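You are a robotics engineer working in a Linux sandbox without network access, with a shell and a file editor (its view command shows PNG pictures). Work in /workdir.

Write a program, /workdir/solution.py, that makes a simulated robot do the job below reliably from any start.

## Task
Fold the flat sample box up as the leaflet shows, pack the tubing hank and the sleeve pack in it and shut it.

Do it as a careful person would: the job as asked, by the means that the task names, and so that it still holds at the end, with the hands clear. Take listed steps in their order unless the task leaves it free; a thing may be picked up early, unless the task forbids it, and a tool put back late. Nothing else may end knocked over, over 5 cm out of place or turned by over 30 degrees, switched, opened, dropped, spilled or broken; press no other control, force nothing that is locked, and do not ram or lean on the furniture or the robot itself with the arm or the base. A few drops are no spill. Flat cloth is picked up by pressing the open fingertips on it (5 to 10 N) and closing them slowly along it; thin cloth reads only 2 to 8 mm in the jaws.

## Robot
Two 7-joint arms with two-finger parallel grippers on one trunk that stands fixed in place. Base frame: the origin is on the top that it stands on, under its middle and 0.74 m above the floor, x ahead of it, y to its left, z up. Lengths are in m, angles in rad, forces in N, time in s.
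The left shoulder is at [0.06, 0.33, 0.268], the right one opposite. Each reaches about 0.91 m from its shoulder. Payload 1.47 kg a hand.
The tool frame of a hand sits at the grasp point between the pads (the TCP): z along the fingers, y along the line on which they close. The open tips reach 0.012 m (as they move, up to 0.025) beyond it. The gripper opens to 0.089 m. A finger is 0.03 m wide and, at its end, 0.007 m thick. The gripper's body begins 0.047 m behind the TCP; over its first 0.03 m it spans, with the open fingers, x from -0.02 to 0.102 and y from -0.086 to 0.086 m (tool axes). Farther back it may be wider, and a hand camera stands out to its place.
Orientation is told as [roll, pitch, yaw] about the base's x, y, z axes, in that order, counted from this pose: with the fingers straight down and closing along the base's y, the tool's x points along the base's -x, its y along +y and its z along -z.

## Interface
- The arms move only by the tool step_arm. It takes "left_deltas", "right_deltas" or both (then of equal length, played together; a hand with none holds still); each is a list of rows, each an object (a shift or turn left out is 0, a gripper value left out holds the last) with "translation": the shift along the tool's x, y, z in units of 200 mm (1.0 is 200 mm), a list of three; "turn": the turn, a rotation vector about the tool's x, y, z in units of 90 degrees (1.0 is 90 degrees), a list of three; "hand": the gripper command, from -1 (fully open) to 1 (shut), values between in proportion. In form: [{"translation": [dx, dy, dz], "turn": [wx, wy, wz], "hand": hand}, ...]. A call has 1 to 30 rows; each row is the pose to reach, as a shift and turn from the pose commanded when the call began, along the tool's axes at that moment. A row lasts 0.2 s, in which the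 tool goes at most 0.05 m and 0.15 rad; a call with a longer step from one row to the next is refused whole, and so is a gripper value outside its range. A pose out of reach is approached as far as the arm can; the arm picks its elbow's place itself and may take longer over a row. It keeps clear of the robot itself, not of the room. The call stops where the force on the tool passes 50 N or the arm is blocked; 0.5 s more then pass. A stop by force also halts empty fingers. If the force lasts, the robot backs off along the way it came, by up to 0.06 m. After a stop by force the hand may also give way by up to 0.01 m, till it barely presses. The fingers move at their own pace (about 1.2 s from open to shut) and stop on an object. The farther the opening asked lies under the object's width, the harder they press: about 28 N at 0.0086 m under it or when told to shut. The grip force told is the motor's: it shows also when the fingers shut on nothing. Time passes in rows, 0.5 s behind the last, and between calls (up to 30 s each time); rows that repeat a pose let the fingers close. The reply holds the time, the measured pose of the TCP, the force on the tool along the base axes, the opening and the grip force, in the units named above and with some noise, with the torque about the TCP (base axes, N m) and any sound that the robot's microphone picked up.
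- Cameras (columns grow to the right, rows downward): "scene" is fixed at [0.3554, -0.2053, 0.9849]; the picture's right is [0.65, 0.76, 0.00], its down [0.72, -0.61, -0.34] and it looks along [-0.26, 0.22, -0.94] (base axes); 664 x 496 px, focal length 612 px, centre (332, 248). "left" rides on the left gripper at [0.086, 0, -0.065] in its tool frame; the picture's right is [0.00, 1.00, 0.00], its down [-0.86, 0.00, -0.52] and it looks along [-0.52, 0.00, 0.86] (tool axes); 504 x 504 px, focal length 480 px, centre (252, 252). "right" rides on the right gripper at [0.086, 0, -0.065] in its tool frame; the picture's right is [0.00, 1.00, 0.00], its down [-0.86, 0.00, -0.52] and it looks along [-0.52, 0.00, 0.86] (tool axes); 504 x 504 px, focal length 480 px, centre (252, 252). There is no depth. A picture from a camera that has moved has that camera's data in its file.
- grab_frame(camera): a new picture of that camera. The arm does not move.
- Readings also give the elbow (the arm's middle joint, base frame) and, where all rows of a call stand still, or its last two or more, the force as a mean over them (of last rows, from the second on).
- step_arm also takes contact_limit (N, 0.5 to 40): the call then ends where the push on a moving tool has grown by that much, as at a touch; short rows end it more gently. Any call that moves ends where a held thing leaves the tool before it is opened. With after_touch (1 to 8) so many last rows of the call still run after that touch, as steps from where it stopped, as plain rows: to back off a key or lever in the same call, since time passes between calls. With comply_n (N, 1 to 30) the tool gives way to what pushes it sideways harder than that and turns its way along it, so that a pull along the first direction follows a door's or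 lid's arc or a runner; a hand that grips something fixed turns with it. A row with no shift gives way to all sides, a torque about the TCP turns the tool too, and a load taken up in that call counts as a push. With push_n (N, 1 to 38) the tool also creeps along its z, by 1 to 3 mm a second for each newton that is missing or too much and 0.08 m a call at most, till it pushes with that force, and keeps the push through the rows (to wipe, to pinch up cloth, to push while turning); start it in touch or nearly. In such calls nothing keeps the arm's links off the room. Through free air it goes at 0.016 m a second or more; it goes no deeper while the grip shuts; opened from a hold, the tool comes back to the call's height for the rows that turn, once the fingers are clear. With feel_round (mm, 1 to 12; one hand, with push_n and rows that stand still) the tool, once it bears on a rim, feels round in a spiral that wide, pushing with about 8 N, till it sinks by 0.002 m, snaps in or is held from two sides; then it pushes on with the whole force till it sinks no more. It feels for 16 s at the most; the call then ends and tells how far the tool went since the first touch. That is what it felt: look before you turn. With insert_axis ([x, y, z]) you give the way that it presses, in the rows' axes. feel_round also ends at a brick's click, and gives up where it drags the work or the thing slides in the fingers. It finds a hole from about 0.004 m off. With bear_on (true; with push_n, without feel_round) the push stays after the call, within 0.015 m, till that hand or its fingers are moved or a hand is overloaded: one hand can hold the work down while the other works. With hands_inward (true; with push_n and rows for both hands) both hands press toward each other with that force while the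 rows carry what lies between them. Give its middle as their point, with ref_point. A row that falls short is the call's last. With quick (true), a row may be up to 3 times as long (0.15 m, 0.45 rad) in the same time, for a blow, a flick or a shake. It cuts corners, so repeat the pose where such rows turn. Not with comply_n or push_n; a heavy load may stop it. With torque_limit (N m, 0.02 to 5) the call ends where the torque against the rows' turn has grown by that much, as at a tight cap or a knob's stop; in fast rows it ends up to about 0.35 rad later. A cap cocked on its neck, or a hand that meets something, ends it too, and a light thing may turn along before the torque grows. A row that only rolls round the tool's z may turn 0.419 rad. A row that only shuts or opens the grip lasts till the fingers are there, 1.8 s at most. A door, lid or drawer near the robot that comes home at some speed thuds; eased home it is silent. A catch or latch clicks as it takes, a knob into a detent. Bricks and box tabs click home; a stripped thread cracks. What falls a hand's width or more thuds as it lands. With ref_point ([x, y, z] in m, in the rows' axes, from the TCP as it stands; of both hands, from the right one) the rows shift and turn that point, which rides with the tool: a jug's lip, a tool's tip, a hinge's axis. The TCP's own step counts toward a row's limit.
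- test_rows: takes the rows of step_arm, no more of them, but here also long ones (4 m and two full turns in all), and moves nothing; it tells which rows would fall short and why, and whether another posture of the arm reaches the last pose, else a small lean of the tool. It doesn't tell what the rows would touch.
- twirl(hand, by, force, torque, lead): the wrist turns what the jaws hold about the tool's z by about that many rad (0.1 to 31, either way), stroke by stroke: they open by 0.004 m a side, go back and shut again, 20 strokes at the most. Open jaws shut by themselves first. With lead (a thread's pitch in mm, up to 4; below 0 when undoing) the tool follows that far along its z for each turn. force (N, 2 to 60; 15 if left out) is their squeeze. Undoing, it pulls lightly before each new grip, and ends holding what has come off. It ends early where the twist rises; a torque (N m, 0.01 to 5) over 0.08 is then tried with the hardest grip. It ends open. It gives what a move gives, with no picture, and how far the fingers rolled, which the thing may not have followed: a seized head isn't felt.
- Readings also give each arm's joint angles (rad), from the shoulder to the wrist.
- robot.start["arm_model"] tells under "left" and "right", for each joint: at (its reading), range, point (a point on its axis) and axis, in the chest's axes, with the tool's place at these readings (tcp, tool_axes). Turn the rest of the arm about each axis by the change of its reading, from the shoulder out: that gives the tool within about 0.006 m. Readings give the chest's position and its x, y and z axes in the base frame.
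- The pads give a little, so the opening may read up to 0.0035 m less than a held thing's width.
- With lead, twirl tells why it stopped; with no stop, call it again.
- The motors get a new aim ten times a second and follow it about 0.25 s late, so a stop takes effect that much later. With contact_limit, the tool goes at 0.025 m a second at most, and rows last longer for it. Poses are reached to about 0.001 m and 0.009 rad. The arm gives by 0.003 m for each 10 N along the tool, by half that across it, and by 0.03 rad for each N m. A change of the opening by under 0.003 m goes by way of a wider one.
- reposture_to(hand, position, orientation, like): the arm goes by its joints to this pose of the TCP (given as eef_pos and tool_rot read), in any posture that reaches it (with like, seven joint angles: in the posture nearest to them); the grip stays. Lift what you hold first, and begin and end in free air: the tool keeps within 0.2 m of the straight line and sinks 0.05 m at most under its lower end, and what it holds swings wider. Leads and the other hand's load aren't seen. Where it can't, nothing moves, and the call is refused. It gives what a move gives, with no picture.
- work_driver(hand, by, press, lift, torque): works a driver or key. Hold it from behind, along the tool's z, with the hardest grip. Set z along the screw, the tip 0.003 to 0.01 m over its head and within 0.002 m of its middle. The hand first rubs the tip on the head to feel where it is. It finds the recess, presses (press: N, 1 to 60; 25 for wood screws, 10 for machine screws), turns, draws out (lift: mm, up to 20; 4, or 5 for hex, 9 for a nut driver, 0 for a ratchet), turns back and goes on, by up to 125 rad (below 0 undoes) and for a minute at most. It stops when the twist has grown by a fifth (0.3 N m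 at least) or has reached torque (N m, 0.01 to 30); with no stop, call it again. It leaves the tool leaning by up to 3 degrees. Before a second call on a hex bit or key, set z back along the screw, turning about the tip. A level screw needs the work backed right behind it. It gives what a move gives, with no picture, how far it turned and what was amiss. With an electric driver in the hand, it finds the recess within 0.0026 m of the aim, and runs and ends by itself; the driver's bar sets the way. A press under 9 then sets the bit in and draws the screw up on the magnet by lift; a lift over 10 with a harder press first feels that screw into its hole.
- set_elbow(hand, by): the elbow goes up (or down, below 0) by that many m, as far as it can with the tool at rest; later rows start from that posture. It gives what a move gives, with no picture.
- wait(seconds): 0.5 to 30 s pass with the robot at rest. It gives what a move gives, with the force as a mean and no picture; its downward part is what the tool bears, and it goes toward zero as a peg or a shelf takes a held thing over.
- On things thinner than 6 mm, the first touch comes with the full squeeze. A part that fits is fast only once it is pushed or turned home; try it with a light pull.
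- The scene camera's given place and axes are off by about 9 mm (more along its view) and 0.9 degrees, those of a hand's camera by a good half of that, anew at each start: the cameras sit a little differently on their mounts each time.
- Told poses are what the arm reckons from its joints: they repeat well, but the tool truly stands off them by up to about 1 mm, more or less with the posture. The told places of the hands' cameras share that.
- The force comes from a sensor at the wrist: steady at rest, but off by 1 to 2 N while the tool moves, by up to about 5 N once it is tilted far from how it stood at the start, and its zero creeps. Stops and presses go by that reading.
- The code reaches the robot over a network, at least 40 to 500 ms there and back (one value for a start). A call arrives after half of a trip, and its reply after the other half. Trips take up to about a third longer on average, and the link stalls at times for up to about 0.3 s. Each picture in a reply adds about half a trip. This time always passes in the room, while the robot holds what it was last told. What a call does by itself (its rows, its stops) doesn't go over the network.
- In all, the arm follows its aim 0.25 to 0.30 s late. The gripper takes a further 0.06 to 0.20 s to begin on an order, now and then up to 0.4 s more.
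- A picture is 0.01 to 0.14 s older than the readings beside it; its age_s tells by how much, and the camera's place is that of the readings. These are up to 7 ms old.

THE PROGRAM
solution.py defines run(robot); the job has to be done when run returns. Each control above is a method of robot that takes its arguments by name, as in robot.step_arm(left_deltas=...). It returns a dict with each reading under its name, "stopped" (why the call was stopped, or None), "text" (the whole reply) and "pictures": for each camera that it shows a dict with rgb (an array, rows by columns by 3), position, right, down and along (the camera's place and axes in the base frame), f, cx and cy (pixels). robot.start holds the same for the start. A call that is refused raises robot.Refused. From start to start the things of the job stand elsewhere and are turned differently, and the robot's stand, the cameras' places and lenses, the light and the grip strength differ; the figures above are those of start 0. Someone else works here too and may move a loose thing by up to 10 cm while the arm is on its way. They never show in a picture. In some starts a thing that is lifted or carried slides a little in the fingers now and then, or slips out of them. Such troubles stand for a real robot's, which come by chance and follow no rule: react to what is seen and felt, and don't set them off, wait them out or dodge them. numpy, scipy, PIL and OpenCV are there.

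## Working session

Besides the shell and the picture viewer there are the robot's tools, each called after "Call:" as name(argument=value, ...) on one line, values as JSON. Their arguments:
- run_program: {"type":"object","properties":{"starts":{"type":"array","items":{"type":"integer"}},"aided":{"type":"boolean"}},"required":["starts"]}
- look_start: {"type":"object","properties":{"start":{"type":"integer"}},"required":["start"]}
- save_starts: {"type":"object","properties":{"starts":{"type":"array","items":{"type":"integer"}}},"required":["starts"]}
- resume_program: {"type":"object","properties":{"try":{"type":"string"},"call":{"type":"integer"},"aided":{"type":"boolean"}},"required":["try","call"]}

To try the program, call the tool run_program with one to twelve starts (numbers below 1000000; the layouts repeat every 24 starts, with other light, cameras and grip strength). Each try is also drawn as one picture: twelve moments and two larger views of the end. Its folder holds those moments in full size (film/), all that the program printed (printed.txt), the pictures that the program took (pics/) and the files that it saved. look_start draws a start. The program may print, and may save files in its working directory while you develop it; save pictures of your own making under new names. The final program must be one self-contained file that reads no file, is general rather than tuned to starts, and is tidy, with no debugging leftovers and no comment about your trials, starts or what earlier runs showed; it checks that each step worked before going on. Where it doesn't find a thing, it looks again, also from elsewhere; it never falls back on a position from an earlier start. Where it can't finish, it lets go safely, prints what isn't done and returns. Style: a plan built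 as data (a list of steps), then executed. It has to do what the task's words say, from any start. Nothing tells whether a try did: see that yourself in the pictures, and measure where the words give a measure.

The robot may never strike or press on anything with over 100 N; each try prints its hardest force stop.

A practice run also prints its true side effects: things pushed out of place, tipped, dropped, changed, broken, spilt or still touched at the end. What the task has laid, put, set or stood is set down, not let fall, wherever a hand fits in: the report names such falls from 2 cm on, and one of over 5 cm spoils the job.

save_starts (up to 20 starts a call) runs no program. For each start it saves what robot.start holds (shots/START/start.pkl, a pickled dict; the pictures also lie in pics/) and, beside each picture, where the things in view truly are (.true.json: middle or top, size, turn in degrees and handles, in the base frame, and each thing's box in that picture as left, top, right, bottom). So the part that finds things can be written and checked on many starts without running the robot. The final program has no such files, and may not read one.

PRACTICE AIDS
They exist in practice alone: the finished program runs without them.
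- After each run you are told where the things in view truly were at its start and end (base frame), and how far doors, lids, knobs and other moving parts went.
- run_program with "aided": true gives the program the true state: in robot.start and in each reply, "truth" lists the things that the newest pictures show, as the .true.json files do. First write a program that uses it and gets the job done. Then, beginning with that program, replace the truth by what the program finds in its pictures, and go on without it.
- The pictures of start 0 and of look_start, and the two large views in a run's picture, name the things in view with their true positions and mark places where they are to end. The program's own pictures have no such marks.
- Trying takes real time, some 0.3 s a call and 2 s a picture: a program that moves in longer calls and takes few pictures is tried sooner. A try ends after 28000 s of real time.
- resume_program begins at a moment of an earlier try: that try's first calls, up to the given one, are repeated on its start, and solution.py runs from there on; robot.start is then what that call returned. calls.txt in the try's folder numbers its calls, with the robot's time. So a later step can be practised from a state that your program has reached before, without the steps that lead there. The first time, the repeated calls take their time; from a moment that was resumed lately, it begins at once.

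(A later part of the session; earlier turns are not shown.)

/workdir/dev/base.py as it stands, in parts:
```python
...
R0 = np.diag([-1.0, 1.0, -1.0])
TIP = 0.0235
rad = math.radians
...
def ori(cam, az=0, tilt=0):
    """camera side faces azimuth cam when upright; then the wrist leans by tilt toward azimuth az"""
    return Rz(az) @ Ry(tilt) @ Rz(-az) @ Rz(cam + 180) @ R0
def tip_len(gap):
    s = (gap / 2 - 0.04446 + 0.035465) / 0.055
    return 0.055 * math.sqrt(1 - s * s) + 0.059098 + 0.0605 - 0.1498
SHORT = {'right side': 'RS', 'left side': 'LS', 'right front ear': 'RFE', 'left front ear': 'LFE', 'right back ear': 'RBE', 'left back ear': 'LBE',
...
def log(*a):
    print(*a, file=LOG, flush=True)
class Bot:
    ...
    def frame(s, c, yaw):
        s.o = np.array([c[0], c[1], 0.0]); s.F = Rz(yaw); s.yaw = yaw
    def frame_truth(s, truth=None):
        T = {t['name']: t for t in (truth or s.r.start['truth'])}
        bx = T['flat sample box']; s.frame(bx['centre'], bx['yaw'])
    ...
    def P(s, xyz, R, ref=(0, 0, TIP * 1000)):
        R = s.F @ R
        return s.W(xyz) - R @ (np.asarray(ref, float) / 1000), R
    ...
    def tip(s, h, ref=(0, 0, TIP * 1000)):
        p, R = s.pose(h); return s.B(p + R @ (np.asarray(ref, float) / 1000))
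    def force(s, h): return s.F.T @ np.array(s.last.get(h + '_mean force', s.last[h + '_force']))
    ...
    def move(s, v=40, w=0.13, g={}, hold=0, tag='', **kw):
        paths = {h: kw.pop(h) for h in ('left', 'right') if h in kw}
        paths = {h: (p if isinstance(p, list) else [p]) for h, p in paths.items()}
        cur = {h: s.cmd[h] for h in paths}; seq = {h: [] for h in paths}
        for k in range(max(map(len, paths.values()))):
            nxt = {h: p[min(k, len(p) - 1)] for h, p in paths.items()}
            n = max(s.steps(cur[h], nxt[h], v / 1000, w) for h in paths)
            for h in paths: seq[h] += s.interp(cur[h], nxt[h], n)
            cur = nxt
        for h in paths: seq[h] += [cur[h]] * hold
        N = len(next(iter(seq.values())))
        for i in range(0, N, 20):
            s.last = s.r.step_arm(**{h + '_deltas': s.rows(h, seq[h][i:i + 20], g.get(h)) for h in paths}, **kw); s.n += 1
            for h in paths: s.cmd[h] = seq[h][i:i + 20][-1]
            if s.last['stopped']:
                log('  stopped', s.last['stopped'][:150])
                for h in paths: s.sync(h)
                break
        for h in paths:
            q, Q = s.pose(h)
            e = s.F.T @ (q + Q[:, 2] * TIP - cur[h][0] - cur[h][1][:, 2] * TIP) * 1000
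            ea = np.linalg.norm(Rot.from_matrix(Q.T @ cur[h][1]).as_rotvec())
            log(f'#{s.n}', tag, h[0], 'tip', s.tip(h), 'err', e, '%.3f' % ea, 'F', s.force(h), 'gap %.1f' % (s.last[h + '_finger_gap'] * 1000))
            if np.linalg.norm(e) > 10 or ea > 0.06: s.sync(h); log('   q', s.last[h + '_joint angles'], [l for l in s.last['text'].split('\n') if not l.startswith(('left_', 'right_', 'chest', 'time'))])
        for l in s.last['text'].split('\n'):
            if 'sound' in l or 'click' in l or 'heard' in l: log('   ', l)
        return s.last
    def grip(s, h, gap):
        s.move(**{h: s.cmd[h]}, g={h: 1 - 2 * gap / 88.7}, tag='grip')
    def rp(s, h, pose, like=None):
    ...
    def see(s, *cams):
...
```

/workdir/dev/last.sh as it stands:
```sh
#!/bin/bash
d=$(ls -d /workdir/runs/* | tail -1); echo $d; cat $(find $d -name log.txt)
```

Call:
run_program(starts=[3], aided=true)

```text
start 3: the program ran to its end; ended at 40 s after 19 calls; force stops 0; side effects: flat box is still touched; picture: runs/009_start3/film.png
truly, at the start (base frame, m): flat sample box middle [0.197, -0.048, 0.002], turned 94.0 degrees; tubing hank middle [0.203, -0.279, 0.009], turned -18.0 degrees; flat sample box inside top [0.195, -0.048, 0.003], turned 94.0 degrees; sleeve pack middle [0.032, 0.187, 0.013], turned 43.0 degrees; flat sample box right front ear middle [0.276, 0.058, 0.002], turned to -0.0 degrees (shut 90.0, open 0.0); flat sample box inner wall middle [0.326, -0.04, 0.002], turned to 0.0 degrees (shut 90.0, open 0.0); flat sample box wall top middle [0.304, -0.041, 0.002], turned to -0.0 degrees (shut 90.0, open 0.0); flat sample box front wall middle [0.281, -0.043, 0.002], turned to -0.0 degrees (shut 90.0, open 0.0);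 flat sample box right side middle [0.191, 0.053, 0.002], turned to 0.0 degrees (shut 90.0, open 0.0); flat sample box left front ear middle [0.288, -0.144, 0.002], turned to -0.0 degrees (shut 90.0, open 0.0); flat sample box right back ear middle [0.108, 0.047, 0.002], turned to 0.0 degrees (shut 90.0, open 0.0); flat sample box left side middle [0.203, -0.149, 0.002], turned to 0.0 degrees (shut 90.0, open 0.0); flat sample box back wall middle [0.113, -0.053, 0.002], turned to -0.0 degrees (shut 90.0, open 0.0); flat sample box left back ear middle [0.121, -0.154, 0.002], turned to 0.0 degrees (shut 90.0, open 0.0)
truly, at the end (base frame, m): flat sample box middle [0.198, -0.049, 0.002], turned 94.0 degrees; tubing hank middle [0.203, -0.279, 0.009], turned -18.0 degrees; flat sample box inside top [0.196, -0.049, 0.003], turned 94.0 degrees; sleeve pack middle [0.032, 0.187, 0.013], turned 43.0 degrees; flat sample box left side middle [0.204, -0.15, 0.002], turned to -0.0 degrees (shut 90.0, open 0.0); flat sample box right side middle [0.191, 0.052, 0.002], turned to 0.1 degrees (shut 90.0, open 0.0); flat sample box left back ear middle [0.121, -0.154, 0.002], turned to 0.1 degrees (shut 90.0, open 0.0); flat sample box right back ear middle [0.108, 0.047, 0.002], turned to 0.1 degrees (shut 90.0, open 0.0); flat sample box left front ear middle [0.289, -0.144, 0.002], turned to 0.0 degrees (shut 90.0, open 0.0); flat sample box right front ear middle [0.276, 0.058, 0.002], turned to 0.0 degrees (shut 90.0, open 0.0); flat sample box back wall middle [0.114, -0.054, 0.002], turned to 0.0 degrees (shut 90.0, open 0.0); flat sample box front wall middle [0.281, -0.043, 0.002], turned to 0.0 degrees (shut 90.0, open 0.0); flat sample box wall top middle [0.304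, -0.042, 0.002], turned to -0.0 degrees (shut 90.0, open 0.0); flat sample box inner wall middle [0.327, -0.04, 0.002], turned to -0.0 degrees (shut 90.0, open 0.0); flat sample box right lid wing middle [0.027, 0.032, 0.002], turned to 0.0 degrees (shut 90.0, open 0.0); flat sample box left lid wing middle [0.039, -0.15, 0.002], turned to -0.0 degrees (shut 90.0, open 0.0)
truly, parts that move: flat sample box right front ear turns from 90 (shut) to 0 (open) degrees: -0 at the start, -0 to -0 on the way, 0 at the end; flat sample box inner wall turns from 90 (shut) to 0 (open) degrees: 0 at the start, 0 to 0 on the way, -0 at the end; flat sample box wall top turns from 90 (shut) to 0 (open) degrees: -0 at the start, -0 to -0 on the way, -0 at the end; flat sample box front wall turns from 90 (shut) to 0 (open) degrees: -0 at the start, -0 to -0 on the way, 0 at the end; flat sample box right side turns from 90 (shut) to 0 (open) degrees: 0 at the start, 0 to 0.1 on the way, 0.1 at the end; flat sample box left front ear turns from 90 (shut) to 0 (open) degrees: -0 at the start, -0 to -0 on the way, 0 at the end; flat sample box right back ear turns from 90 (shut) to 0 (open) degrees: 0 at the start, 0 to 0.1 on the way, 0.1 at the end; flat sample box left side turns from 90 (shut) to 0 (open) degrees: 0 at the start, 0 to 0 on the way, -0 at the end
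```

```bash
cd /workdir; dev/last.sh; ls $(ls -d runs/* | tail -1)
```

```text
/workdir/runs/009_start3
#1 rp l [ 50.4   0.3 120.1] [0.346, -0.628, 0.841, 2.759, 0.855, 0.756, 0.592] None
#2 rp r [-135.5    0.1  119.8] [-0.192, -1.443, 0.763, 3.009, 0.925, 1.569, -0.175] None
#3 grip l tip [ 50.2   0.3 120.2] err [-0.2  0.   0.1] 0.002 F [ 0.4 -0.2 -0.4] gap 0.0
#4 grip r tip [-135.5   -0.1  119.8] err [-0.  -0.2 -0. ] 0.000 F [ 0.4 -0.  -0. ] gap 0.0
#5  l tip [49.5  0.  12.4] err [-0.5  0.   0.4] 0.009 F [ 0.5 -0.4 -0.6] gap 0.0
#5  r tip [-134.1    0.1   45.4] err [ 0.9  0.1 33.4] 0.004 F [ 0.2 -0.1  0.3] gap 0.0
   q [1.286, -1.23, -1.148, 3.156, -1.084, 1.063, 1.201] ["right hand out of reach, approached as far as the arm can: row 3 (row 3: the arm would meet the robot's body; short by 0.033 m and 0.0 rad)", "left joints allow a turn about the tool's z of: [3.665, -2.443]", "right joints allow a turn about the tool's z of: [1.745, -4.363]"]
  stopped stopped in row 6 (left hand): the force on the tool changed by as much as was asked; the commanded pose now lies on the row's line, as far along as th
#6  l tip [48.1 -0.2  4.6] err [-1.9 -0.2  6.6] 0.004 F [ 0.2 -0.3  2.7] gap 0.0
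  stopped stopped in row 4 (right hand): the force on the tool changed by as much as was asked; the commanded pose now lies on the row's line, as far along as t
#8  r tip [-134.8    0.     1.9] err [0.2 0.  5.9] 0.003 F [0.4 0.4 1.3] gap 0.0
#9  r tip [-135.8    0.     2.8] err [-0.8  0.  -0.1] 0.003 F [0.3 0.3 0.3] gap 0.0
  stopped stopped in row 12 (right hand): the force on the tool changed by as much as was asked; the commanded pose now lies on the row's line, as far along as 
#10  r tip [-125.7   -0.     3. ] err [-5.7 -0.   0.1] 0.003 F [-0.3  0.4  0.8] gap 0.0
#11 SEE {'box': ([-1.0, -1.0, 2.0], 94.0, 0), 'LS': 0, 'RS': 0, 'LBE': 0, 'LFE': 0, 'RBE': 0, 'RFE': 0, 'BW': 0, 'FW': 0, 'WT': 0, 'IW': 0, 'RW': 0, 'LW': 0}
#12  r tip [-124.9   -0.4    6.2] err [ 0.1 -0.4 -0.1] 0.007 F [0.3 0.2 0. ] gap 0.0
#13 SEE {'box': ([-1.0, -1.0, 2.0], 94.0, 0), 'LS': 0, 'RS': 0, 'LBE': 0, 'LFE': 0, 'RBE': 0, 'RFE': 0, 'BW': 0, 'FW': 0, 'WT': 0, 'IW': 0, 'RW': 0, 'LW': 0}
#14  r tip [-125.1   -0.2    9.3] err [-0.5 -0.2 -0.4] 0.007 F [ 0.4  0.1 -0.3] gap 0.0
#15 SEE {'box': ([-1.0, -1.0, 2.0], 94.0, 0), 'LS': 0, 'RS': 0, 'LBE': 0, 'LFE': 0, 'RBE': 0, 'RFE': 0, 'BW': 0, 'FW': 0, 'WT': 0, 'IW': 0, 'RW': 0, 'LW': 0}
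#16  r tip [-122.9    0.1   15.4] err [-0.1  0.1 -0.8] 0.007 F [ 0.3  0.2 -0.1] gap 0.0
#17 SEE {'box': ([-1.0, -1.0, 2.0], 94.0, 0), 'LS': 0, 'RS': 0, 'LBE': 0, 'LFE': 0, 'RBE': 0, 'RFE': 0, 'BW': 0, 'FW': 0, 'WT': 0, 'IW': 0, 'RW': 0, 'LW': 0}
#18  r tip [-119.9    0.4   22.3] err [ 0.   0.4 -0.1] 0.007 F [ 0.3  0.2 -0. ] gap 0.0
#19 SEE {'box': ([-1.0, -1.0, 2.0], 94.0, 0), 'LS': 0, 'RS': 0, 'LBE': 0, 'RBE': 0, 'LFE': 0, 'RFE': 0, 'BW': 0, 'FW': 0, 'WT': 0, 'IW': 0, 'RW': 0, 'LW': 0}
calls.txt
film
film.png
log.txt
pics
printed.txt
solution.py
```

```bash
cd /workdir; sed -i "s/s.last\['stopped'\]\[:150\]/s.last['stopped'][:(400 if s.n < 6 else 60)]/" dev/base.py
cat > dev/e4.py <<'EOF'
def run(robot):
    b = Bot(robot); b.frame_truth(); P = b.P
    Lo = ori(90); O = (0, 0, 11)
    b.rp('left', P([0, 0, 100], Lo))
    b.move(left=P([0, 0, 12], Lo, O), hold=2)
    b.move(left=P([0, 0, -2], Lo, O), contact_limit=4, v=2)
    z = b.tip('left', O)[2]
    b.move(left=P([0, 0, z - 2.5], Lo, O), hold=3)
    b.frame([0.26, 0], 90)
    b.move(left=P([0, 0, z - 2.5], Lo, O), v=10, w=0.05, hold=2)
    b.move(left=P([0, 0, 60], Lo, O))
    b.see('left')
    Lo = ori(0, 0, 15); Ro = ori(180)
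    b.grip('left', 0); b.grip('right', 0)
    b.move(left=P([50, 0, 100], Lo)); b.rp('right', P([-145, 0, 120], Ro))
    b.move(left=P([50, 0, 14], Lo), right=P([-145, 0, 12], Ro), hold=2)
    b.move(left=P([50, 0, -2], Lo), contact_limit=4, v=2)
    z = b.tip('left')[2]
    b.move(left=P([50, 0, z - 4], Lo), hold=3)
    b.move(right=P([-145, 0, -4], Ro), contact_limit=4, v=2)
    z = b.tip('right')[2]
    b.move(right=P([-145, 0, z + 0.7], Ro), v=2, hold=2)
    b.move(right=P([-125, 0, z + 0.7], Ro), v=1, contact_limit=3)
    x = b.tip('right')[0]
    b.move(right=P([x + 0.7, 0, z + 0.7], Ro), v=1, hold=2)
    b.see('right')
    for a in (5, 10, 20, 30):
        b.move(right=P([x + 0.7 + 39 * (1 - math.cos(rad(a))), 0, z + 1 + 39 * math.sin(rad(a))], Ro), v=1, hold=2)
        b.see('right')
EOF
cat dev/base.py dev/e4.py > solution.py
```

```text
(no output)
```

Call:
run_program(starts=[3], aided=true)

```text
start 3: the program ran to its end; ended at 48 s after 27 calls; force stops 0; side effects: flat box right side is still touched; picture: runs/010_start3/film.png
truly, at the start (base frame, m): flat sample box middle [0.197, -0.048, 0.002], turned 94.0 degrees; tubing hank middle [0.203, -0.279, 0.009], turned -18.0 degrees; flat sample box inside top [0.195, -0.048, 0.003], turned 94.0 degrees; sleeve pack middle [0.032, 0.187, 0.013], turned 43.0 degrees; flat sample box right front ear middle [0.276, 0.058, 0.002], turned to -0.0 degrees (shut 90.0, open 0.0); flat sample box inner wall middle [0.326, -0.04, 0.002], turned to 0.0 degrees (shut 90.0, open 0.0); flat sample box wall top middle [0.304, -0.041, 0.002], turned to -0.0 degrees (shut 90.0, open 0.0); flat sample box front wall middle [0.281, -0.043, 0.002], turned to -0.0 degrees (shut 90.0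, open 0.0); flat sample box right side middle [0.191, 0.053, 0.002], turned to 0.0 degrees (shut 90.0, open 0.0); flat sample box left front ear middle [0.288, -0.144, 0.002], turned to -0.0 degrees (shut 90.0, open 0.0); flat sample box right back ear middle [0.108, 0.047, 0.002], turned to 0.0 degrees (shut 90.0, open 0.0); flat sample box left side middle [0.203, -0.149, 0.002], turned to 0.0 degrees (shut 90.0, open 0.0); flat sample box back wall middle [0.113, -0.053, 0.002], turned to -0.0 degrees (shut 90.0, open 0.0); flat sample box left back ear middle [0.121, -0.154, 0.002], turned to 0.0 degrees (shut 90.0, open 0.0)
truly, at the end (base frame, m): flat sample box middle [0.24, -0.023, 0.002], turned 94.0 degrees; tubing hank middle [0.203, -0.279, 0.009], turned -18.0 degrees; flat sample box inside top [0.238, -0.023, 0.003], turned 94.0 degrees; sleeve pack middle [0.032, 0.187, 0.013], turned 43.0 degrees; flat sample box right side middle [0.233, 0.078, 0.002], turned to 0.0 degrees (shut 90.0, open 0.0); flat sample box left side middle [0.247, -0.124, 0.002], turned to -0.1 degrees (shut 90.0, open 0.0); flat sample box right front ear middle [0.317, 0.084, 0.002], turned to 0.0 degrees (shut 90.0, open 0.0); flat sample box left front ear middle [0.332, -0.118, 0.002], turned to 0.1 degrees (shut 90.0, open 0.0); flat sample box front wall middle [0.324, -0.017, 0.002], turned to 0.0 degrees (shut 90.0, open 0.0); flat sample box right back ear middle [0.15, 0.071, 0.002], turned to 0.2 degrees (shut 90.0, open 0.0); flat sample box wall top middle [0.346, -0.015, 0.002], turned to -0.0 degrees (shut 90.0, open 0.0); flat sample box inner wall middle [0.369, -0.014, 0.002], turned to -0.0 degrees (shut 90.0, open 0.0); flat sample box back wall middle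 [0.156, -0.029, 0.002], turned to 0.0 degrees (shut 90.0, open 0.0); flat sample box left lid wing middle [0.082, -0.126, 0.002], turned to -0.0 degrees (shut 90.0, open 0.0); flat sample box right lid wing middle [0.069, 0.056, 0.002], turned to 0.0 degrees (shut 90.0, open 0.0); flat sample box lid middle [0.078, -0.035, 0.002], turned to -0.0 degrees (shut 90.0, open 0.0)
truly, parts that move: flat sample box right front ear turns from 90 (shut) to 0 (open) degrees: -0 at the start, -0 to -0 on the way, 0 at the end; flat sample box inner wall turns from 90 (shut) to 0 (open) degrees: 0 at the start, 0 to 0 on the way, -0 at the end; flat sample box wall top turns from 90 (shut) to 0 (open) degrees: -0 at the start, -0 to -0 on the way, -0 at the end; flat sample box front wall turns from 90 (shut) to 0 (open) degrees: -0 at the start, -0 to -0 on the way, 0 at the end; flat sample box right side turns from 90 (shut) to 0 (open) degrees: 0 at the start, 0 to 0.1 on the way, 0 at the end; flat sample box left front ear turns from 90 (shut) to 0 (open) degrees: -0 at the start, -0 to 0.1 on the way, 0.1 at the end; flat sample box right back ear turns from 90 (shut) to 0 (open) degrees: 0 at the start, 0 to 0.2 on the way, 0.2 at the end; flat sample box left side turns from 90 (shut) to 0 (open) degrees: 0 at the start, -0.1 to 0.1 on the way, -0.1 at the end
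```

```bash
cd /workdir; dev/last.sh
```

```text
/workdir/runs/010_start3
#1 rp l [  0.2   0.3 100.2] [1.105, -0.066, 0.119, 2.442, 0.01, 0.768, -1.857] None
#2  l tip [-0.4 -0.3 -0.5] err [-0.4 -0.3  0. ] 0.002 F [-0.3  0.1 -0.8] gap 88.7
  stopped stopped in row 7 (left hand): the force on the tool changed by as much as was asked; the commanded pose now lies on the row's line, as far along as the tool got
#3  l tip [-0.7 -0.4 -8.2] err [-0.7 -0.4  6.3] 0.000 F [0.2 0.1 0.3] gap 88.7
#4  l tip [-0.6 -0.5 -8.3] err [-0.6 -0.5  2.4] 0.000 F [0.  0.5 3.7] gap 88.7
#5  l tip [ 0.2  0.7 -8.5] err [0.2 0.7 2.2] 0.007 F [-0.9  2.   5.7] gap 89.2
#6  l tip [ 1.3  0.6 47.2] err [ 1.3  0.6 -0.3] 0.006 F [ 0.2 -0.3 -0.5] gap 88.7
#7 SEE {'box': ([-22.0, 20.0, 2.0], 94.0, 0), 'FW': 0, 'RS': 0, 'WT': 0, 'RFE': 0, 'BW': 0, 'IW': 0, 'LS': 0, 'RBE': 0, 'LFE': 0, 'LBE': 0, 'LID': 0, 'RW': 0}
#8 grip l tip [ 1.1  0.6 47. ] err [ 1.1  0.6 -0.5] 0.006 F [ 0.1  0.1 -0.7] gap 0.0
#9 grip r tip [-446.5 -219.8  213.9] err [ 0.   0.  -0.1] 0.000 F [ 0.2  0.1 -0.2] gap 0.0
#10  l tip [50.6  0.6 99.5] err [ 0.6  0.6 -0.5] 0.003 F [ 0.4  0.2 -0.3] gap 0.0
#11 rp r [-144.8    0.3  119.6] [-0.12, -0.878, 0.864, 2.786, 0.7, 1.127, 1.749] None
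#12  l tip [51.1  0.6 13.9] err [ 1.1  0.6 -0.1] 0.002 F [ 0.2 -0.2 -0.8] gap 0.0
#12  r tip [-145.3   -0.2   12.3] err [-0.3 -0.2  0.3] 0.005 F [ 0.6 -0.6 -0.8] gap 0.0
  stopped stopped in row 5 (left hand): the force on the tool changed 
#13  l tip [50.8 -0.1  7.7] err [ 0.8 -0.1  9.7] 0.002 F [0.3 0.  0.3] gap 0.0
#14  l tip [49.8  0.1  7.4] err [-0.2  0.1  3.7] 0.003 F [3.2 0.6 9.9] gap 0.0
  stopped stopped in row 7 (right hand): the force on the tool changed
#15  r tip [-145.    -0.4    4. ] err [ 0.  -0.4  8. ] 0.005 F [-0.   0.2  0.7] gap 0.0
#16  r tip [-144.9    0.3    4. ] err [ 0.1  0.3 -0.7] 0.005 F [ 0.2 -0.3  0.2] gap 0.0
#17  r tip [-126.     0.3    4.5] err [-1.   0.3 -0.2] 0.005 F [0.1 0.5 0. ] gap 0.0
#18  r tip [-126.     0.3    4.5] err [-0.7  0.3 -0.2] 0.005 F [0.1 0.4 0.1] gap 0.0
#19 SEE {'box': ([-23.0, 20.0, 2.0], 94.0, 0), 'LS': 0, 'RS': 0, 'RFE': 0, 'LFE': 0, 'LBE': 0, 'FW': 0, 'RBE': 0, 'WT': 0, 'IW': 0, 'BW': 0, 'LW': 0, 'RW': 0}
#20  r tip [-125.8    0.3    7.7] err [-0.6  0.3 -0.7] 0.005 F [ 0.4  0.4 -0. ] gap 0.0
#21 SEE {'box': ([-23.0, 20.0, 2.0], 94.0, 0), 'LS': 0, 'RS': 0, 'RFE': 0, 'LFE': 0, 'LBE': 0, 'FW': 0, 'RBE': 0, 'WT': 0, 'IW': 0, 'BW': 0, 'LW': 0, 'RW': 0}
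#22  r tip [-125.6    0.7   11.9] err [-0.9  0.7  0.1] 0.005 F [ 0.3  0.3 -0.2] gap 0.0
#23 SEE {'box': ([-23.0, 20.0, 2.0], 94.0, 0), 'LS': 0, 'RS': 0, 'RFE': 0, 'LFE': 0, 'LBE': 0, 'FW': 0, 'RBE': 0, 'WT': 0, 'IW': 0, 'BW': 0, 'LW': 0, 'RW': 0}
#24  r tip [-123.7    1.    18.5] err [-0.8  1.   0.2] 0.005 F [-0.   0.1 -0.1] gap 0.0
#25 SEE {'box': ([-23.0, 20.0, 2.0], 94.0, 0), 'LS': 0, 'RS': 0, 'RFE': 0, 'LFE': 0, 'FW': 0, 'LBE': 0, 'RBE': 0, 'WT': 0, 'IW': 0, 'BW': 0, 'LW': 0, 'RW': 0}
#26  r tip [-120.3    0.5   24. ] err [-0.2  0.5 -0.5] 0.005 F [ 0.1  0.  -0.1] gap 0.0
#27 SEE {'box': ([-23.0, 20.0, 2.0], 94.0, 0), 'RS': 0, 'LS': 0, 'RFE': 0, 'LFE': 0, 'FW': 0, 'LBE': 0, 'RBE': 0, 'WT': 0, 'IW': 0, 'BW': 0, 'LW': 0, 'RW': 0}
```

```bash
cd /workdir; sed -i "s/^TIP = 0.0235/TIP = 0.0245/; s/+ 0.0605 - 0.1498/+ 0.0615 - 0.1498/" dev/base.py
sed -i "s/(400 if s.n < 6 else 60)/40/" dev/base.py
cat > dev/e4.py <<'EOF'
def run(robot):
    b = Bot(robot); b.frame_truth(); P = b.P
    Lo = ori(90); O = (0, 0, 12)
    b.rp('left', P([0, 0, 100], Lo))
    b.move(left=P([0, 0, 12], Lo, O), hold=2)
    b.move(left=P([0, 0, -2], Lo, O), contact_limit=4, v=2)
    z = b.tip('left', O)[2]
    b.move(left=P([0, 0, z - 1.5], Lo, O), hold=3)
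    b.frame([0.26, 0], 90)
    b.move(left=P([0, 0, z - 1.5], Lo, O), v=3, w=0.05, hold=2)
    b.move(left=P([0, 0, 60], Lo, O))
    b.see('left'); b.frame(b.seen['centre'], b.seen['yaw'])
    Lo = ori(0, 0, 15); Ro = ori(180)
    b.grip('left', 0); b.grip('right', 0)
    b.move(left=P([50, 0, 100], Lo)); b.rp('right', P([-145, 0, 120], Ro))
    b.move(left=P([50, 0, 14], Lo), right=P([-145, 0, 12], Ro), hold=2)
    b.move(left=P([50, 0, -2], Lo), contact_limit=4, v=2)
    z = b.tip('left')[2]
    b.move(left=P([50, 0, z - 5], Lo), hold=3)
    b.move(right=P([-145, 0, -4], Ro), contact_limit=4, v=2)
    z = b.tip('right')[2]
    b.move(right=P([-145, 0, z + 0.7], Ro), v=2, hold=2)
    b.move(right=P([-125, 0, z + 0.7], Ro), v=1, contact_limit=3)
    x = b.tip('right')[0]
    b.move(right=P([x + 1, 0, z + 0.7], Ro), v=1, hold=2)
    b.see('right')
    for a in (5, 10, 20, 30):
        b.move(right=P([x + 1 + 39 * (1 - math.cos(rad(a))), 0, z + 1 + 39 * math.sin(rad(a))], Ro), v=1, hold=2)
        b.see('right')
EOF
cat dev/base.py dev/e4.py > solution.py
```

```text
(no output)
```

Call:
run_program(starts=[3], aided=true)

```text
start 3: the program ran to its end; ended at 53 s after 28 calls; force stops 0; side effects: none; picture: runs/011_start3/film.png
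truly, at the start (base frame, m): flat sample box middle [0.197, -0.048, 0.002], turned 94.0 degrees; tubing hank middle [0.203, -0.279, 0.009], turned -18.0 degrees; flat sample box inside top [0.195, -0.048, 0.003], turned 94.0 degrees; sleeve pack middle [0.032, 0.187, 0.013], turned 43.0 degrees; flat sample box right front ear middle [0.276, 0.058, 0.002], turned to -0.0 degrees (shut 90.0, open 0.0); flat sample box inner wall middle [0.326, -0.04, 0.002], turned to 0.0 degrees (shut 90.0, open 0.0); flat sample box wall top middle [0.304, -0.041, 0.002], turned to -0.0 degrees (shut 90.0, open 0.0); flat sample box front wall middle [0.281, -0.043, 0.002], turned to -0.0 degrees (shut 90.0, open 0.0); flat sample box right side middle [0.191, 0.053, 0.002], turned to 0.0 degrees (shut 90.0, open 0.0); flat sample box left front ear middle [0.288, -0.144, 0.002], turned to -0.0 degrees (shut 90.0, open 0.0); flat sample box right back ear middle [0.108, 0.047, 0.002], turned to 0.0 degrees (shut 90.0, open 0.0); flat sample box left side middle [0.203, -0.149, 0.002], turned to 0.0 degrees (shut 90.0, open 0.0); flat sample box back wall middle [0.113, -0.053, 0.002], turned to -0.0 degrees (shut 90.0, open 0.0); flat sample box left back ear middle [0.121, -0.154, 0.002], turned to 0.0 degrees (shut 90.0, open 0.0)
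truly, at the end (base frame, m): flat sample box middle [0.238, -0.025, 0.002], turned 92.0 degrees; tubing hank middle [0.203, -0.279, 0.009], turned -18.0 degrees; flat sample box inside top [0.237, -0.025, 0.003], turned 92.0 degrees; sleeve pack middle [0.032, 0.187, 0.013], turned 43.0 degrees; flat sample box left side middle [0.243, -0.126, 0.002], turned to 0.2 degrees (shut 90.0, open 0.0); flat sample box right side middle [0.234, 0.076, 0.002], turned to 0.1 degrees (shut 90.0, open 0.0); flat sample box left back ear middle [0.16, -0.129, 0.002], turned to 0.0 degrees (shut 90.0, open 0.0); flat sample box right back ear middle [0.151, 0.072, 0.002], turned to 0.1 degrees (shut 90.0, open 0.0); flat sample box left front ear middle [0.328, -0.122, 0.002], turned to 0.0 degrees (shut 90.0, open 0.0); flat sample box back wall middle [0.155, -0.029, 0.002], turned to 0.0 degrees (shut 90.0, open 0.0); flat sample box right front ear middle [0.319, 0.079, 0.002], turned to 0.0 degrees (shut 90.0, open 0.0); flat sample box front wall middle [0.322, -0.021, 0.002], turned to 0.0 degrees (shut 90.0, open 0.0); flat sample box wall top middle [0.345, -0.02, 0.002], turned to -0.0 degrees (shut 90.0, open 0.0); flat sample box inner wall middle [0.367, -0.019, 0.002], turned to -0.0 degrees (shut 90.0, open 0.0); flat sample box right lid wing middle [0.07, 0.059, 0.002], turned to 0.0 degrees (shut 90.0, open 0.0); flat sample box lid middle [0.076, -0.032, 0.002], turned to -0.0 degrees (shut 90.0, open 0.0)
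truly, parts that move: flat sample box right front ear turns from 90 (shut) to 0 (open) degrees: -0 at the start, -0 to -0 on the way, 0 at the end; flat sample box inner wall turns from 90 (shut) to 0 (open) degrees: 0 at the start, 0 to 0 on the way, -0 at the end; flat sample box wall top turns from 90 (shut) to 0 (open) degrees: -0 at the start, -0 to -0 on the way, -0 at the end; flat sample box front wall turns from 90 (shut) to 0 (open) degrees: -0 at the start, -0 to -0 on the way, 0 at the end; flat sample box right side turns from 90 (shut) to 0 (open) degrees: 0 at the start, 0 to 0.1 on the way, 0.1 at the end; flat sample box left front ear turns from 90 (shut) to 0 (open) degrees: -0 at the start, -0 to -0 on the way, 0 at the end; flat sample box right back ear turns from 90 (shut) to 0 (open) degrees: 0 at the start, 0 to 0.1 on the way, 0.1 at the end; flat sample box left side turns from 90 (shut) to 0 (open) degrees: 0 at the start, 0 to 0.2 on the way, 0.2 at the end
```

```bash
cd /workdir; dev/last.sh | cut -c1-130
```

```text
/workdir/runs/011_start3
#1 rp l [  0.1  -0.  100. ] [1.1, -0.066, 0.126, 2.44, 0.007, 0.771, -1.852] None
#2  l tip [-0.2 -0.5 -0.3] err [-0.2 -0.5  0.2] 0.004 F [-0.2  0.  -0.6] gap 88.7
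  stopped stopped in row 7 (left hand): the force 
#3  l tip [-0.3 -0.6 -9.2] err [-0.3 -0.6  5.3] 0.004 F [0.2 0.1 0.7] gap 88.7
#4  l tip [-0.7 -0.  -8.9] err [-0.7 -0.   1.8] 0.003 F [ 0.3 -1.   2.1] gap 88.7
#6  l tip [-0.3  0.2 -9.1] err [-0.3  0.2  1.6] 0.002 F [-0.7  1.7  3.5] gap 88.7
#7  l tip [ 0.2  0.4 47.2] err [ 0.2  0.4 -0.3] 0.002 F [ 0.2  0.2 -0.6] gap 88.7
#8 SEE {'box': ([-27.0, 22.0, 2.0], 92.0, 0), 'FW': 0, 'RS': 0, 'WT': 0, 'RFE': 0, 'BW': 0, 'IW': 0, 'RBE': 0, 'LS': 0, 'LFE': 0, 
#9 grip l tip [ 26.2 -22.3  48.1] err [-0.   0.7  0.6] 0.003 F [ 0.2  0.  -0.5] gap 0.0
#10 grip r tip [-427.7 -227.1  212.9] err [ 0.   0.  -0.1] 0.000 F [ 0.2  0.3 -0.2] gap 0.0
#11  l tip [ 49.8   0.1 100. ] err [-0.2  0.1  0. ] 0.005 F [ 0.5  0.2 -0.3] gap 0.0
#12 rp r [-145.3    0.5  120. ] [-0.066, -1.004, 0.782, 2.866, 0.686, 1.208, 1.676] None
#13  l tip [49.2  1.2 13.1] err [-0.8  1.2 -0.9] 0.004 F [ 0.  -0.1 -0.7] gap 0.0
#13  r tip [-144.3   -0.2   12.5] err [ 0.7 -0.2  0.5] 0.005 F [ 0.2 -0.1 -0. ] gap 0.0
  stopped stopped in row 6 (left hand): the force 
#14  l tip [48.9  1.6  6.7] err [-1.1  1.6  8.7] 0.004 F [ 0.4 -0.1  0.3] gap 0.0
#15  l tip [48.8  1.6  6.2] err [-1.2  1.6  4.5] 0.007 F [ 0.5  3.4 14.1] gap 0.0
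  stopped stopped in row 8 (right hand): the force
#16  r tip [-143.9   -0.3    0.2] err [ 1.1 -0.3  4.2] 0.005 F [0.  0.6 0.7] gap 0.0
#17  r tip [-145.    -0.1    0.2] err [ 0.  -0.1 -0.7] 0.005 F [0.3 0.2 0.2] gap 0.0
  stopped stopped in row 14 (right hand): the forc
#18  r tip [-135.     0.7    0.7] err [-10.    0.7  -0.2] 0.005 F [0.1 0.3 0. ] gap 0.0
   q [0.131, -0.316, 0.791, 3.007, 0.583, 0.421, 1.89] ["right joints allow a turn about the tool's z of: [0.175, -6.109]", "stopp
#19  r tip [-134.4   -0.7    0.8] err [-0.4 -0.7 -0.1] 0.004 F [0.1 0.3 0. ] gap 0.0
#20 SEE {'box': ([2.0, -0.0, 2.0], 92.0, 0), 'LS': 0, 'RS': 0, 'LBE': 0, 'LFE': 0, 'RBE': 0, 'BW': 0, 'RFE': 0, 'FW': 0, 'WT': 0, 
#21  r tip [-134.1   -0.7    4.9] err [-0.2 -0.7  0.3] 0.004 F [ 0.   0.1 -0.1] gap 0.0
#22 SEE {'box': ([2.0, -0.0, 2.0], 92.0, 0), 'LS': 0, 'RS': 0, 'LBE': 0, 'LFE': 0, 'RBE': 0, 'BW': 0, 'RFE': 0, 'FW': 0, 'WT': 0, 
#23  r tip [-133.1   -0.7    8. ] err [ 0.3 -0.7  0. ] 0.004 F [ 0.2  0.  -0.2] gap 0.0
#24 SEE {'box': ([2.0, -0.0, 2.0], 92.0, 0), 'LS': 0, 'RS': 0, 'LBE': 0, 'LFE': 0, 'RBE': 0, 'BW': 0, 'RFE': 0, 'FW': 0, 'WT': 0, 
#25  r tip [-131.9   -0.6   14.7] err [-0.2 -0.6  0.2] 0.004 F [ 0.2  0.1 -0.1] gap 0.0
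#26 SEE {'box': ([2.0, -0.0, 2.0], 92.0, 0), 'LS': 0, 'RS': 0, 'LBE': 0, 'RBE': 0, 'LFE': 0, 'BW': 0, 'RFE': 0, 'FW': 0, 'WT': 0, 
#27  r tip [-128.6   -0.1   20.5] err [ 0.2 -0.1 -0.2] 0.004 F [ 0.3  0.4 -0.2] gap 0.0
#28 SEE {'box': ([2.0, -0.0, 2.0], 92.0, 0), 'LS': 0, 'RS': 0, 'LBE': 0, 'RBE': 0, 'LFE': 0, 'BW': 0, 'RFE': 0, 'FW': 0, 'WT': 0, 
```

```bash
cd /workdir; cat > dev/e4.py <<'EOF'
def run(robot):
    b = Bot(robot); b.frame([0.238,-0.025],92); P = b.P
    Ro = ori(180)
    x = b.tip('right')[0]; z = 0.8
    for d in (0.7, 1.4, 2.1):
        b.move(right=P([x + d, 0, z], Ro), v=1, hold=2); log(b.force('left'))
    for a in (3, 6, 10, 20, 30, 45):
        b.move(right=P([x + 2.5 + 39 * (1 - math.cos(rad(a))), 0, z + 39 * math.sin(rad(a))], Ro), v=1, hold=2)
        log(b.force('left'));b.see('right')
EOF
cat dev/base.py dev/e4.py > solution.py
```

```text
(no output)
```

Call:
resume_program(try="runs/011_start3", call=19, aided=true)

```text
start 3: the program ran to its end; ended at 63 s after 15 calls; force stops 0; side effects: none; picture: runs/012_start3/film.png
truly, at the start (base frame, m): flat sample box middle [0.197, -0.048, 0.002], turned 94.0 degrees; tubing hank middle [0.203, -0.279, 0.009], turned -18.0 degrees; flat sample box inside top [0.195, -0.048, 0.003], turned 94.0 degrees; sleeve pack middle [0.032, 0.187, 0.013], turned 43.0 degrees; flat sample box right front ear middle [0.276, 0.058, 0.002], turned to -0.0 degrees (shut 90.0, open 0.0); flat sample box inner wall middle [0.326, -0.04, 0.002], turned to 0.0 degrees (shut 90.0, open 0.0); flat sample box wall top middle [0.304, -0.041, 0.002], turned to -0.0 degrees (shut 90.0, open 0.0); flat sample box front wall middle [0.281, -0.043, 0.002], turned to -0.0 degrees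 (shut 90.0, open 0.0); flat sample box right side middle [0.191, 0.053, 0.002], turned to 0.0 degrees (shut 90.0, open 0.0); flat sample box left front ear middle [0.288, -0.144, 0.002], turned to -0.0 degrees (shut 90.0, open 0.0); flat sample box right back ear middle [0.108, 0.047, 0.002], turned to 0.0 degrees (shut 90.0, open 0.0); flat sample box left side middle [0.203, -0.149, 0.002], turned to 0.0 degrees (shut 90.0, open 0.0); flat sample box back wall middle [0.113, -0.053, 0.002], turned to -0.0 degrees (shut 90.0, open 0.0); flat sample box left back ear middle [0.121, -0.154, 0.002], turned to 0.0 degrees (shut 90.0, open 0.0)
truly, at the end (base frame, m): flat sample box middle [0.238, -0.023, 0.002], turned 93.0 degrees; tubing hank middle [0.203, -0.279, 0.009], turned -18.0 degrees; flat sample box inside top [0.236, -0.023, 0.003], turned 93.0 degrees; sleeve pack middle [0.032, 0.187, 0.013], turned 43.0 degrees; flat sample box left side middle [0.243, -0.124, 0.002], turned to 0.2 degrees (shut 90.0, open 0.0); flat sample box right side middle [0.233, 0.078, 0.002], turned to 0.1 degrees (shut 90.0, open 0.0); flat sample box left back ear middle [0.16, -0.128, 0.002], turned to 0.0 degrees (shut 90.0, open 0.0); flat sample box right back ear middle [0.15, 0.074, 0.002], turned to 0.1 degrees (shut 90.0, open 0.0); flat sample box back wall middle [0.154, -0.027, 0.002], turned to -0.0 degrees (shut 90.0, open 0.0); flat sample box front wall middle [0.322, -0.019, 0.002], turned to 0.0 degrees (shut 90.0, open 0.0); flat sample box right front ear middle [0.318, 0.082, 0.002], turned to 0.0 degrees (shut 90.0, open 0.0); flat sample box left front ear middle [0.328, -0.12, 0.002], turned to 0.0 degrees (shut 90.0, open 0.0); flat sample box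 wall top middle [0.345, -0.018, 0.002], turned to -0.0 degrees (shut 90.0, open 0.0); flat sample box inner wall middle [0.367, -0.017, 0.002], turned to -0.0 degrees (shut 90.0, open 0.0); flat sample box right lid wing middle [0.069, 0.06, 0.002], turned to 0.0 degrees (shut 90.0, open 0.0); flat sample box lid middle [0.076, -0.031, 0.002], turned to 0.0 degrees (shut 90.0, open 0.0)
truly, parts that move: flat sample box right front ear turns from 90 (shut) to 0 (open) degrees: -0 at the start, -0 to -0 on the way, 0 at the end; flat sample box inner wall turns from 90 (shut) to 0 (open) degrees: 0 at the start, 0 to 0 on the way, -0 at the end; flat sample box wall top turns from 90 (shut) to 0 (open) degrees: -0 at the start, -0 to -0 on the way, -0 at the end; flat sample box front wall turns from 90 (shut) to 0 (open) degrees: -0 at the start, -0 to -0 on the way, 0 at the end; flat sample box right side turns from 90 (shut) to 0 (open) degrees: 0 at the start, 0 to 0.1 on the way, 0.1 at the end; flat sample box left front ear turns from 90 (shut) to 0 (open) degrees: -0 at the start, -0 to -0 on the way, 0 at the end; flat sample box right back ear turns from 90 (shut) to 0 (open) degrees: 0 at the start, 0 to 0.1 on the way, 0.1 at the end; flat sample box left side turns from 90 (shut) to 0 (open) degrees: 0 at the start, 0 to 0.2 on the way, 0.2 at the end
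```

```bash
cd /workdir; dev/last.sh | cut -c1-110
```

```text
/workdir/runs/012_start3
#1  r tip [-135.4   -0.5    0.9] err [ 0.4 -0.5  0.1] 0.003 F [0.2 0.5 0.1] gap 0.0
[ 0.2 -0.4 -0.5]
#2  r tip [-135.4   -0.5    0.8] err [-0.3 -0.5  0. ] 0.003 F [0.2 0.5 0.1] gap 0.0
[ 0.4 -0.4 -0.4]
#3  r tip [-134.3   -0.5    0.7] err [ 0.1 -0.5 -0.1] 0.003 F [0.4 0.4 0.1] gap 0.0
[ 0.4 -0.4 -0.5]
#4  r tip [-133.7   -0.1    2.9] err [ 0.3 -0.1  0.1] 0.003 F [ 0.1  0.2 -0.3] gap 0.0
[ 0.3 -0.3 -0.5]
#5 SEE {'box': ([2.0, -0.0, 2.0], 93.0, 0), 'LS': 0, 'RS': 0, 'LBE': 0, 'LFE': 0, 'RBE': 0, 'BW': 0, 'FW': 0, 
#6  r tip [-133.6   -0.2    4.8] err [ 0.2 -0.2 -0.1] 0.003 F [ 0.2  0.3 -0.1] gap 0.0
[ 0.3 -0.3 -0.5]
#7 SEE {'box': ([2.0, -0.0, 2.0], 93.0, 0), 'LS': 0, 'RS': 0, 'LBE': 0, 'LFE': 0, 'RBE': 0, 'BW': 0, 'FW': 0, 
#8  r tip [-132.6    0.     8. ] err [0.8 0.  0.4] 0.003 F [ 0.4  0.4 -0.2] gap 0.0
[ 0.2 -0.3 -0.5]
#9 SEE {'box': ([2.0, -0.0, 2.0], 93.0, 0), 'LS': 0, 'RS': 0, 'LBE': 0, 'LFE': 0, 'RBE': 0, 'BW': 0, 'FW': 0, 
#10  r tip [-130.7   -0.    14.5] err [ 1.  -0.   0.4] 0.003 F [ 0.4  0.1 -0. ] gap 0.0
[ 0.2 -0.  -0.6]
#11 SEE {'box': ([2.0, -0.0, 2.0], 93.0, 0), 'LS': 0, 'RS': 0, 'LBE': 0, 'RBE': 0, 'LFE': 0, 'BW': 0, 'FW': 0,
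#12  r tip [-128.1   -0.4   20.8] err [ 0.7 -0.4  0.5] 0.003 F [0.3 0.2 0.1] gap 0.0
[-0.  -0.1 -0.5]
#13 SEE {'box': ([2.0, -0.0, 2.0], 93.0, 0), 'LS': 0, 'RS': 0, 'LBE': 0, 'RBE': 0, 'LFE': 0, 'BW': 0, 'FW': 0,
#14  r tip [-122.5   -0.5   28.4] err [ 0.1 -0.5  0. ] 0.003 F [ 0.2  0.3 -0.3] gap 0.0
[ 0.1 -0.1 -0.4]
#15 SEE {'box': ([2.0, -0.0, 2.0], 93.0, 0), 'LS': 0, 'RS': 0, 'LBE': 0, 'RBE': 0, 'BW': 0, 'FW': 0, 'RFE': 0,
```

```bash
cd /workdir; sed -i "s/                for h in paths: s.sync(h)\$/                for h in ('left', 'right'): s.sync(h)/" dev/base.py; cat > dev/e4.py <<'EOF'
def run(robot):
    b = Bot(robot); b.frame([0.238,-0.025],92); P = b.P
    Ro = ori(180); Lo = ori(0, 0, 15)
    x = b.tip('right')[0]; z = 0.8
    b.move(left=P(b.tip('left') - [0, 0, 5], Lo), hold=2)
    for d in (0.7, 1.4, 2.1):
        b.move(right=P([x + d, 0, z], Ro), v=1, hold=2); log(b.force('left'))
    for a in (3, 6, 10, 20, 30, 45):
        b.move(right=P([x + 2.5 + 39 * (1 - math.cos(rad(a))), 0, z + 39 * math.sin(rad(a))], Ro), v=1, hold=2)
        log(b.force('left'));b.see('right')
EOF
cat dev/base.py dev/e4.py > solution.py
```

```text
(no output)
```

Call:
resume_program(try="runs/011_start3", call=19, aided=true)

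```text
start 3: the program ran to its end; ended at 64 s after 16 calls; force stops 0; side effects: flat box is still touched; picture: runs/013_start3/film.png
truly, at the start (base frame, m): flat sample box middle [0.197, -0.048, 0.002], turned 94.0 degrees; tubing hank middle [0.203, -0.279, 0.009], turned -18.0 degrees; flat sample box inside top [0.195, -0.048, 0.003], turned 94.0 degrees; sleeve pack middle [0.032, 0.187, 0.013], turned 43.0 degrees; flat sample box right front ear middle [0.276, 0.058, 0.002], turned to -0.0 degrees (shut 90.0, open 0.0); flat sample box inner wall middle [0.326, -0.04, 0.002], turned to 0.0 degrees (shut 90.0, open 0.0); flat sample box wall top middle [0.304, -0.041, 0.002], turned to -0.0 degrees (shut 90.0, open 0.0); flat sample box front wall middle [0.281, -0.043, 0.002], turned to -0.0 degrees (shut 90.0, open 0.0); flat sample box right side middle [0.191, 0.053, 0.002], turned to 0.0 degrees (shut 90.0, open 0.0); flat sample box left front ear middle [0.288, -0.144, 0.002], turned to -0.0 degrees (shut 90.0, open 0.0); flat sample box right back ear middle [0.108, 0.047, 0.002], turned to 0.0 degrees (shut 90.0, open 0.0); flat sample box left side middle [0.203, -0.149, 0.002], turned to 0.0 degrees (shut 90.0, open 0.0); flat sample box back wall middle [0.113, -0.053, 0.002], turned to -0.0 degrees (shut 90.0, open 0.0); flat sample box left back ear middle [0.121, -0.154, 0.002], turned to 0.0 degrees (shut 90.0, open 0.0)
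truly, at the end (base frame, m): flat sample box middle [0.238, -0.025, 0.002], turned 92.0 degrees; tubing hank middle [0.203, -0.279, 0.009], turned -18.0 degrees; flat sample box inside top [0.236, -0.025, 0.003], turned 92.0 degrees; sleeve pack middle [0.032, 0.187, 0.013], turned 43.0 degrees; flat sample box left side middle [0.241, -0.126, 0.003], turned to 3.2 degrees (shut 90.0, open 0.0); flat sample box right side middle [0.234, 0.076, 0.002], turned to 1.5 degrees (shut 90.0, open 0.0); flat sample box right back ear middle [0.151, 0.073, 0.002], turned to 0.1 degrees (shut 90.0, open 0.0); flat sample box left back ear middle [0.158, -0.129, 0.003], turned to 0.0 degrees (shut 90.0, open 0.0); flat sample box left front ear middle [0.326, -0.123, 0.003], turned to -0.0 degrees (shut 90.0, open 0.0); flat sample box back wall middle [0.154, -0.028, 0.002], turned to 0.3 degrees (shut 90.0, open 0.0); flat sample box right front ear middle [0.319, 0.078, 0.002], turned to 0.0 degrees (shut 90.0, open 0.0); flat sample box front wall middle [0.321, -0.022, 0.002], turned to 0.1 degrees (shut 90.0, open 0.0); flat sample box wall top middle [0.344, -0.022, 0.002], turned to -0.0 degrees (shut 90.0, open 0.0); flat sample box inner wall middle [0.367, -0.021, 0.002], turned to -0.0 degrees (shut 90.0, open 0.0); flat sample box right lid wing middle [0.07, 0.06, 0.002], turned to 0.0 degrees (shut 90.0, open 0.0); flat sample box lid middle [0.076, -0.031, 0.002], turned to -0.2 degrees (shut 90.0, open 0.0)
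truly, parts that move: flat sample box right front ear turns from 90 (shut) to 0 (open) degrees: -0 at the start, -0 to -0 on the way, 0 at the end; flat sample box inner wall turns from 90 (shut) to 0 (open) degrees: 0 at the start, 0 to 0 on the way, -0 at the end; flat sample box wall top turns from 90 (shut) to 0 (open) degrees: -0 at the start, -0 to -0 on the way, -0 at the end; flat sample box front wall turns from 90 (shut) to 0 (open) degrees: -0 at the start, -0 to 0.1 on the way, 0.1 at the end; flat sample box right side turns from 90 (shut) to 0 (open) degrees: 0 at the start, 0 to 1.8 on the way, 1.5 at the end; flat sample box left front ear turns from 90 (shut) to 0 (open) degrees: -0 at the start, -0 to -0 on the way, -0 at the end; flat sample box right back ear turns from 90 (shut) to 0 (open) degrees: 0 at the start, 0 to 0.1 on the way, 0.1 at the end; flat sample box left side turns from 90 (shut) to 0 (open) degrees: 0 at the start, 0 to 14.7 on the way, 3.2 at the end
```

```bash
cd /workdir; dev/last.sh | cut -c1-90
```

```text
/workdir/runs/013_start3
#1  l tip [46.9  1.4  6.2] err [-0.3 -0.4  4.2] 0.005 F [ 5.2  0.2 14.5] gap 0.0
#2  r tip [-135.7   -0.3    0.6] err [ 0.1 -0.3 -0.2] 0.005 F [-1.   0.2  0.3] gap 0.0
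[ 5.   0.2 14.1]
#3  r tip [-135.7   -0.3    0.6] err [-0.6 -0.3 -0.2] 0.005 F [-2.9 -0.3  0.6] gap 0.0
[ 4.9  0.2 14. ]
#4  r tip [-135.7   -0.3    0.6] err [-1.3 -0.3 -0.2] 0.005 F [-3.1 -0.3  0.6] gap 0.0
[ 4.9  0.2 14. ]
#5  r tip [-135.5    0.     2.5] err [-1.6  0.  -0.3] 0.010 F [-4.9 -1.3 -1.1] gap 0.0
[ 4.9  0.2 13.9]
#6 SEE {'box': ([0.0, 0.0, 2.0], 92.0, 0), 'LS': 3, 'RS': 0, 'LBE': 0, 'LFE': 0, 'RBE': 0,
#7  r tip [-135.5    0.4    3.8] err [-1.7  0.4 -1.1] 0.010 F [-4.8 -1.2 -1.2] gap 0.0
[ 4.9  0.2 14. ]
#8 SEE {'box': ([0.0, 0.0, 2.0], 92.0, 0), 'LS': 5, 'RS': 0, 'LBE': 0, 'LFE': 0, 'RBE': 0,
#9  r tip [-135.3    0.2    6.2] err [-1.9  0.2 -1.4] 0.010 F [-3.9  0.6 -1.6] gap 0.0
[ 4.9  0.4 13.9]
#10 SEE {'box': ([0.0, 0.0, 2.0], 92.0, 0), 'LS': 6, 'RS': 0, 'LBE': 0, 'LFE': 0, 'RBE': 0
#11  r tip [-134.8    0.3   12.6] err [-3.2  0.3 -1.5] 0.013 F [-6.5 -0.3 -1.6] gap 0.0
[ 5.5  0.5 15.2]
#12 SEE {'box': ([0.0, 0.0, 3.0], 92.0, 1), 'LS': 9, 'RS': 1, 'LBE': 0, 'LFE': 0, 'RBE': 0
#13  r tip [-133.     1.5   18.3] err [-4.3  1.5 -2. ] 0.016 F [-9.7 -1.  -1.9] gap 0.0
[ 6.9  0.6 18.3]
#14 SEE {'box': ([0.0, 0.0, 4.0], 92.0, 2), 'LS': 15, 'RS': 2, 'LBE': 0, 'LFE': 0, 'RBE': 
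#15  r tip [-121.6   -0.3   27.9] err [ 1.  -0.3 -0.5] 0.004 F [-0.1  0.2 -0.3] gap 0.0
[ 5.5  0.6 16.1]
#16 SEE {'box': ([0.0, 0.0, 2.0], 92.0, 0), 'LS': 3, 'RS': 2, 'RBE': 0, 'LBE': 0, 'LFE': 0
```

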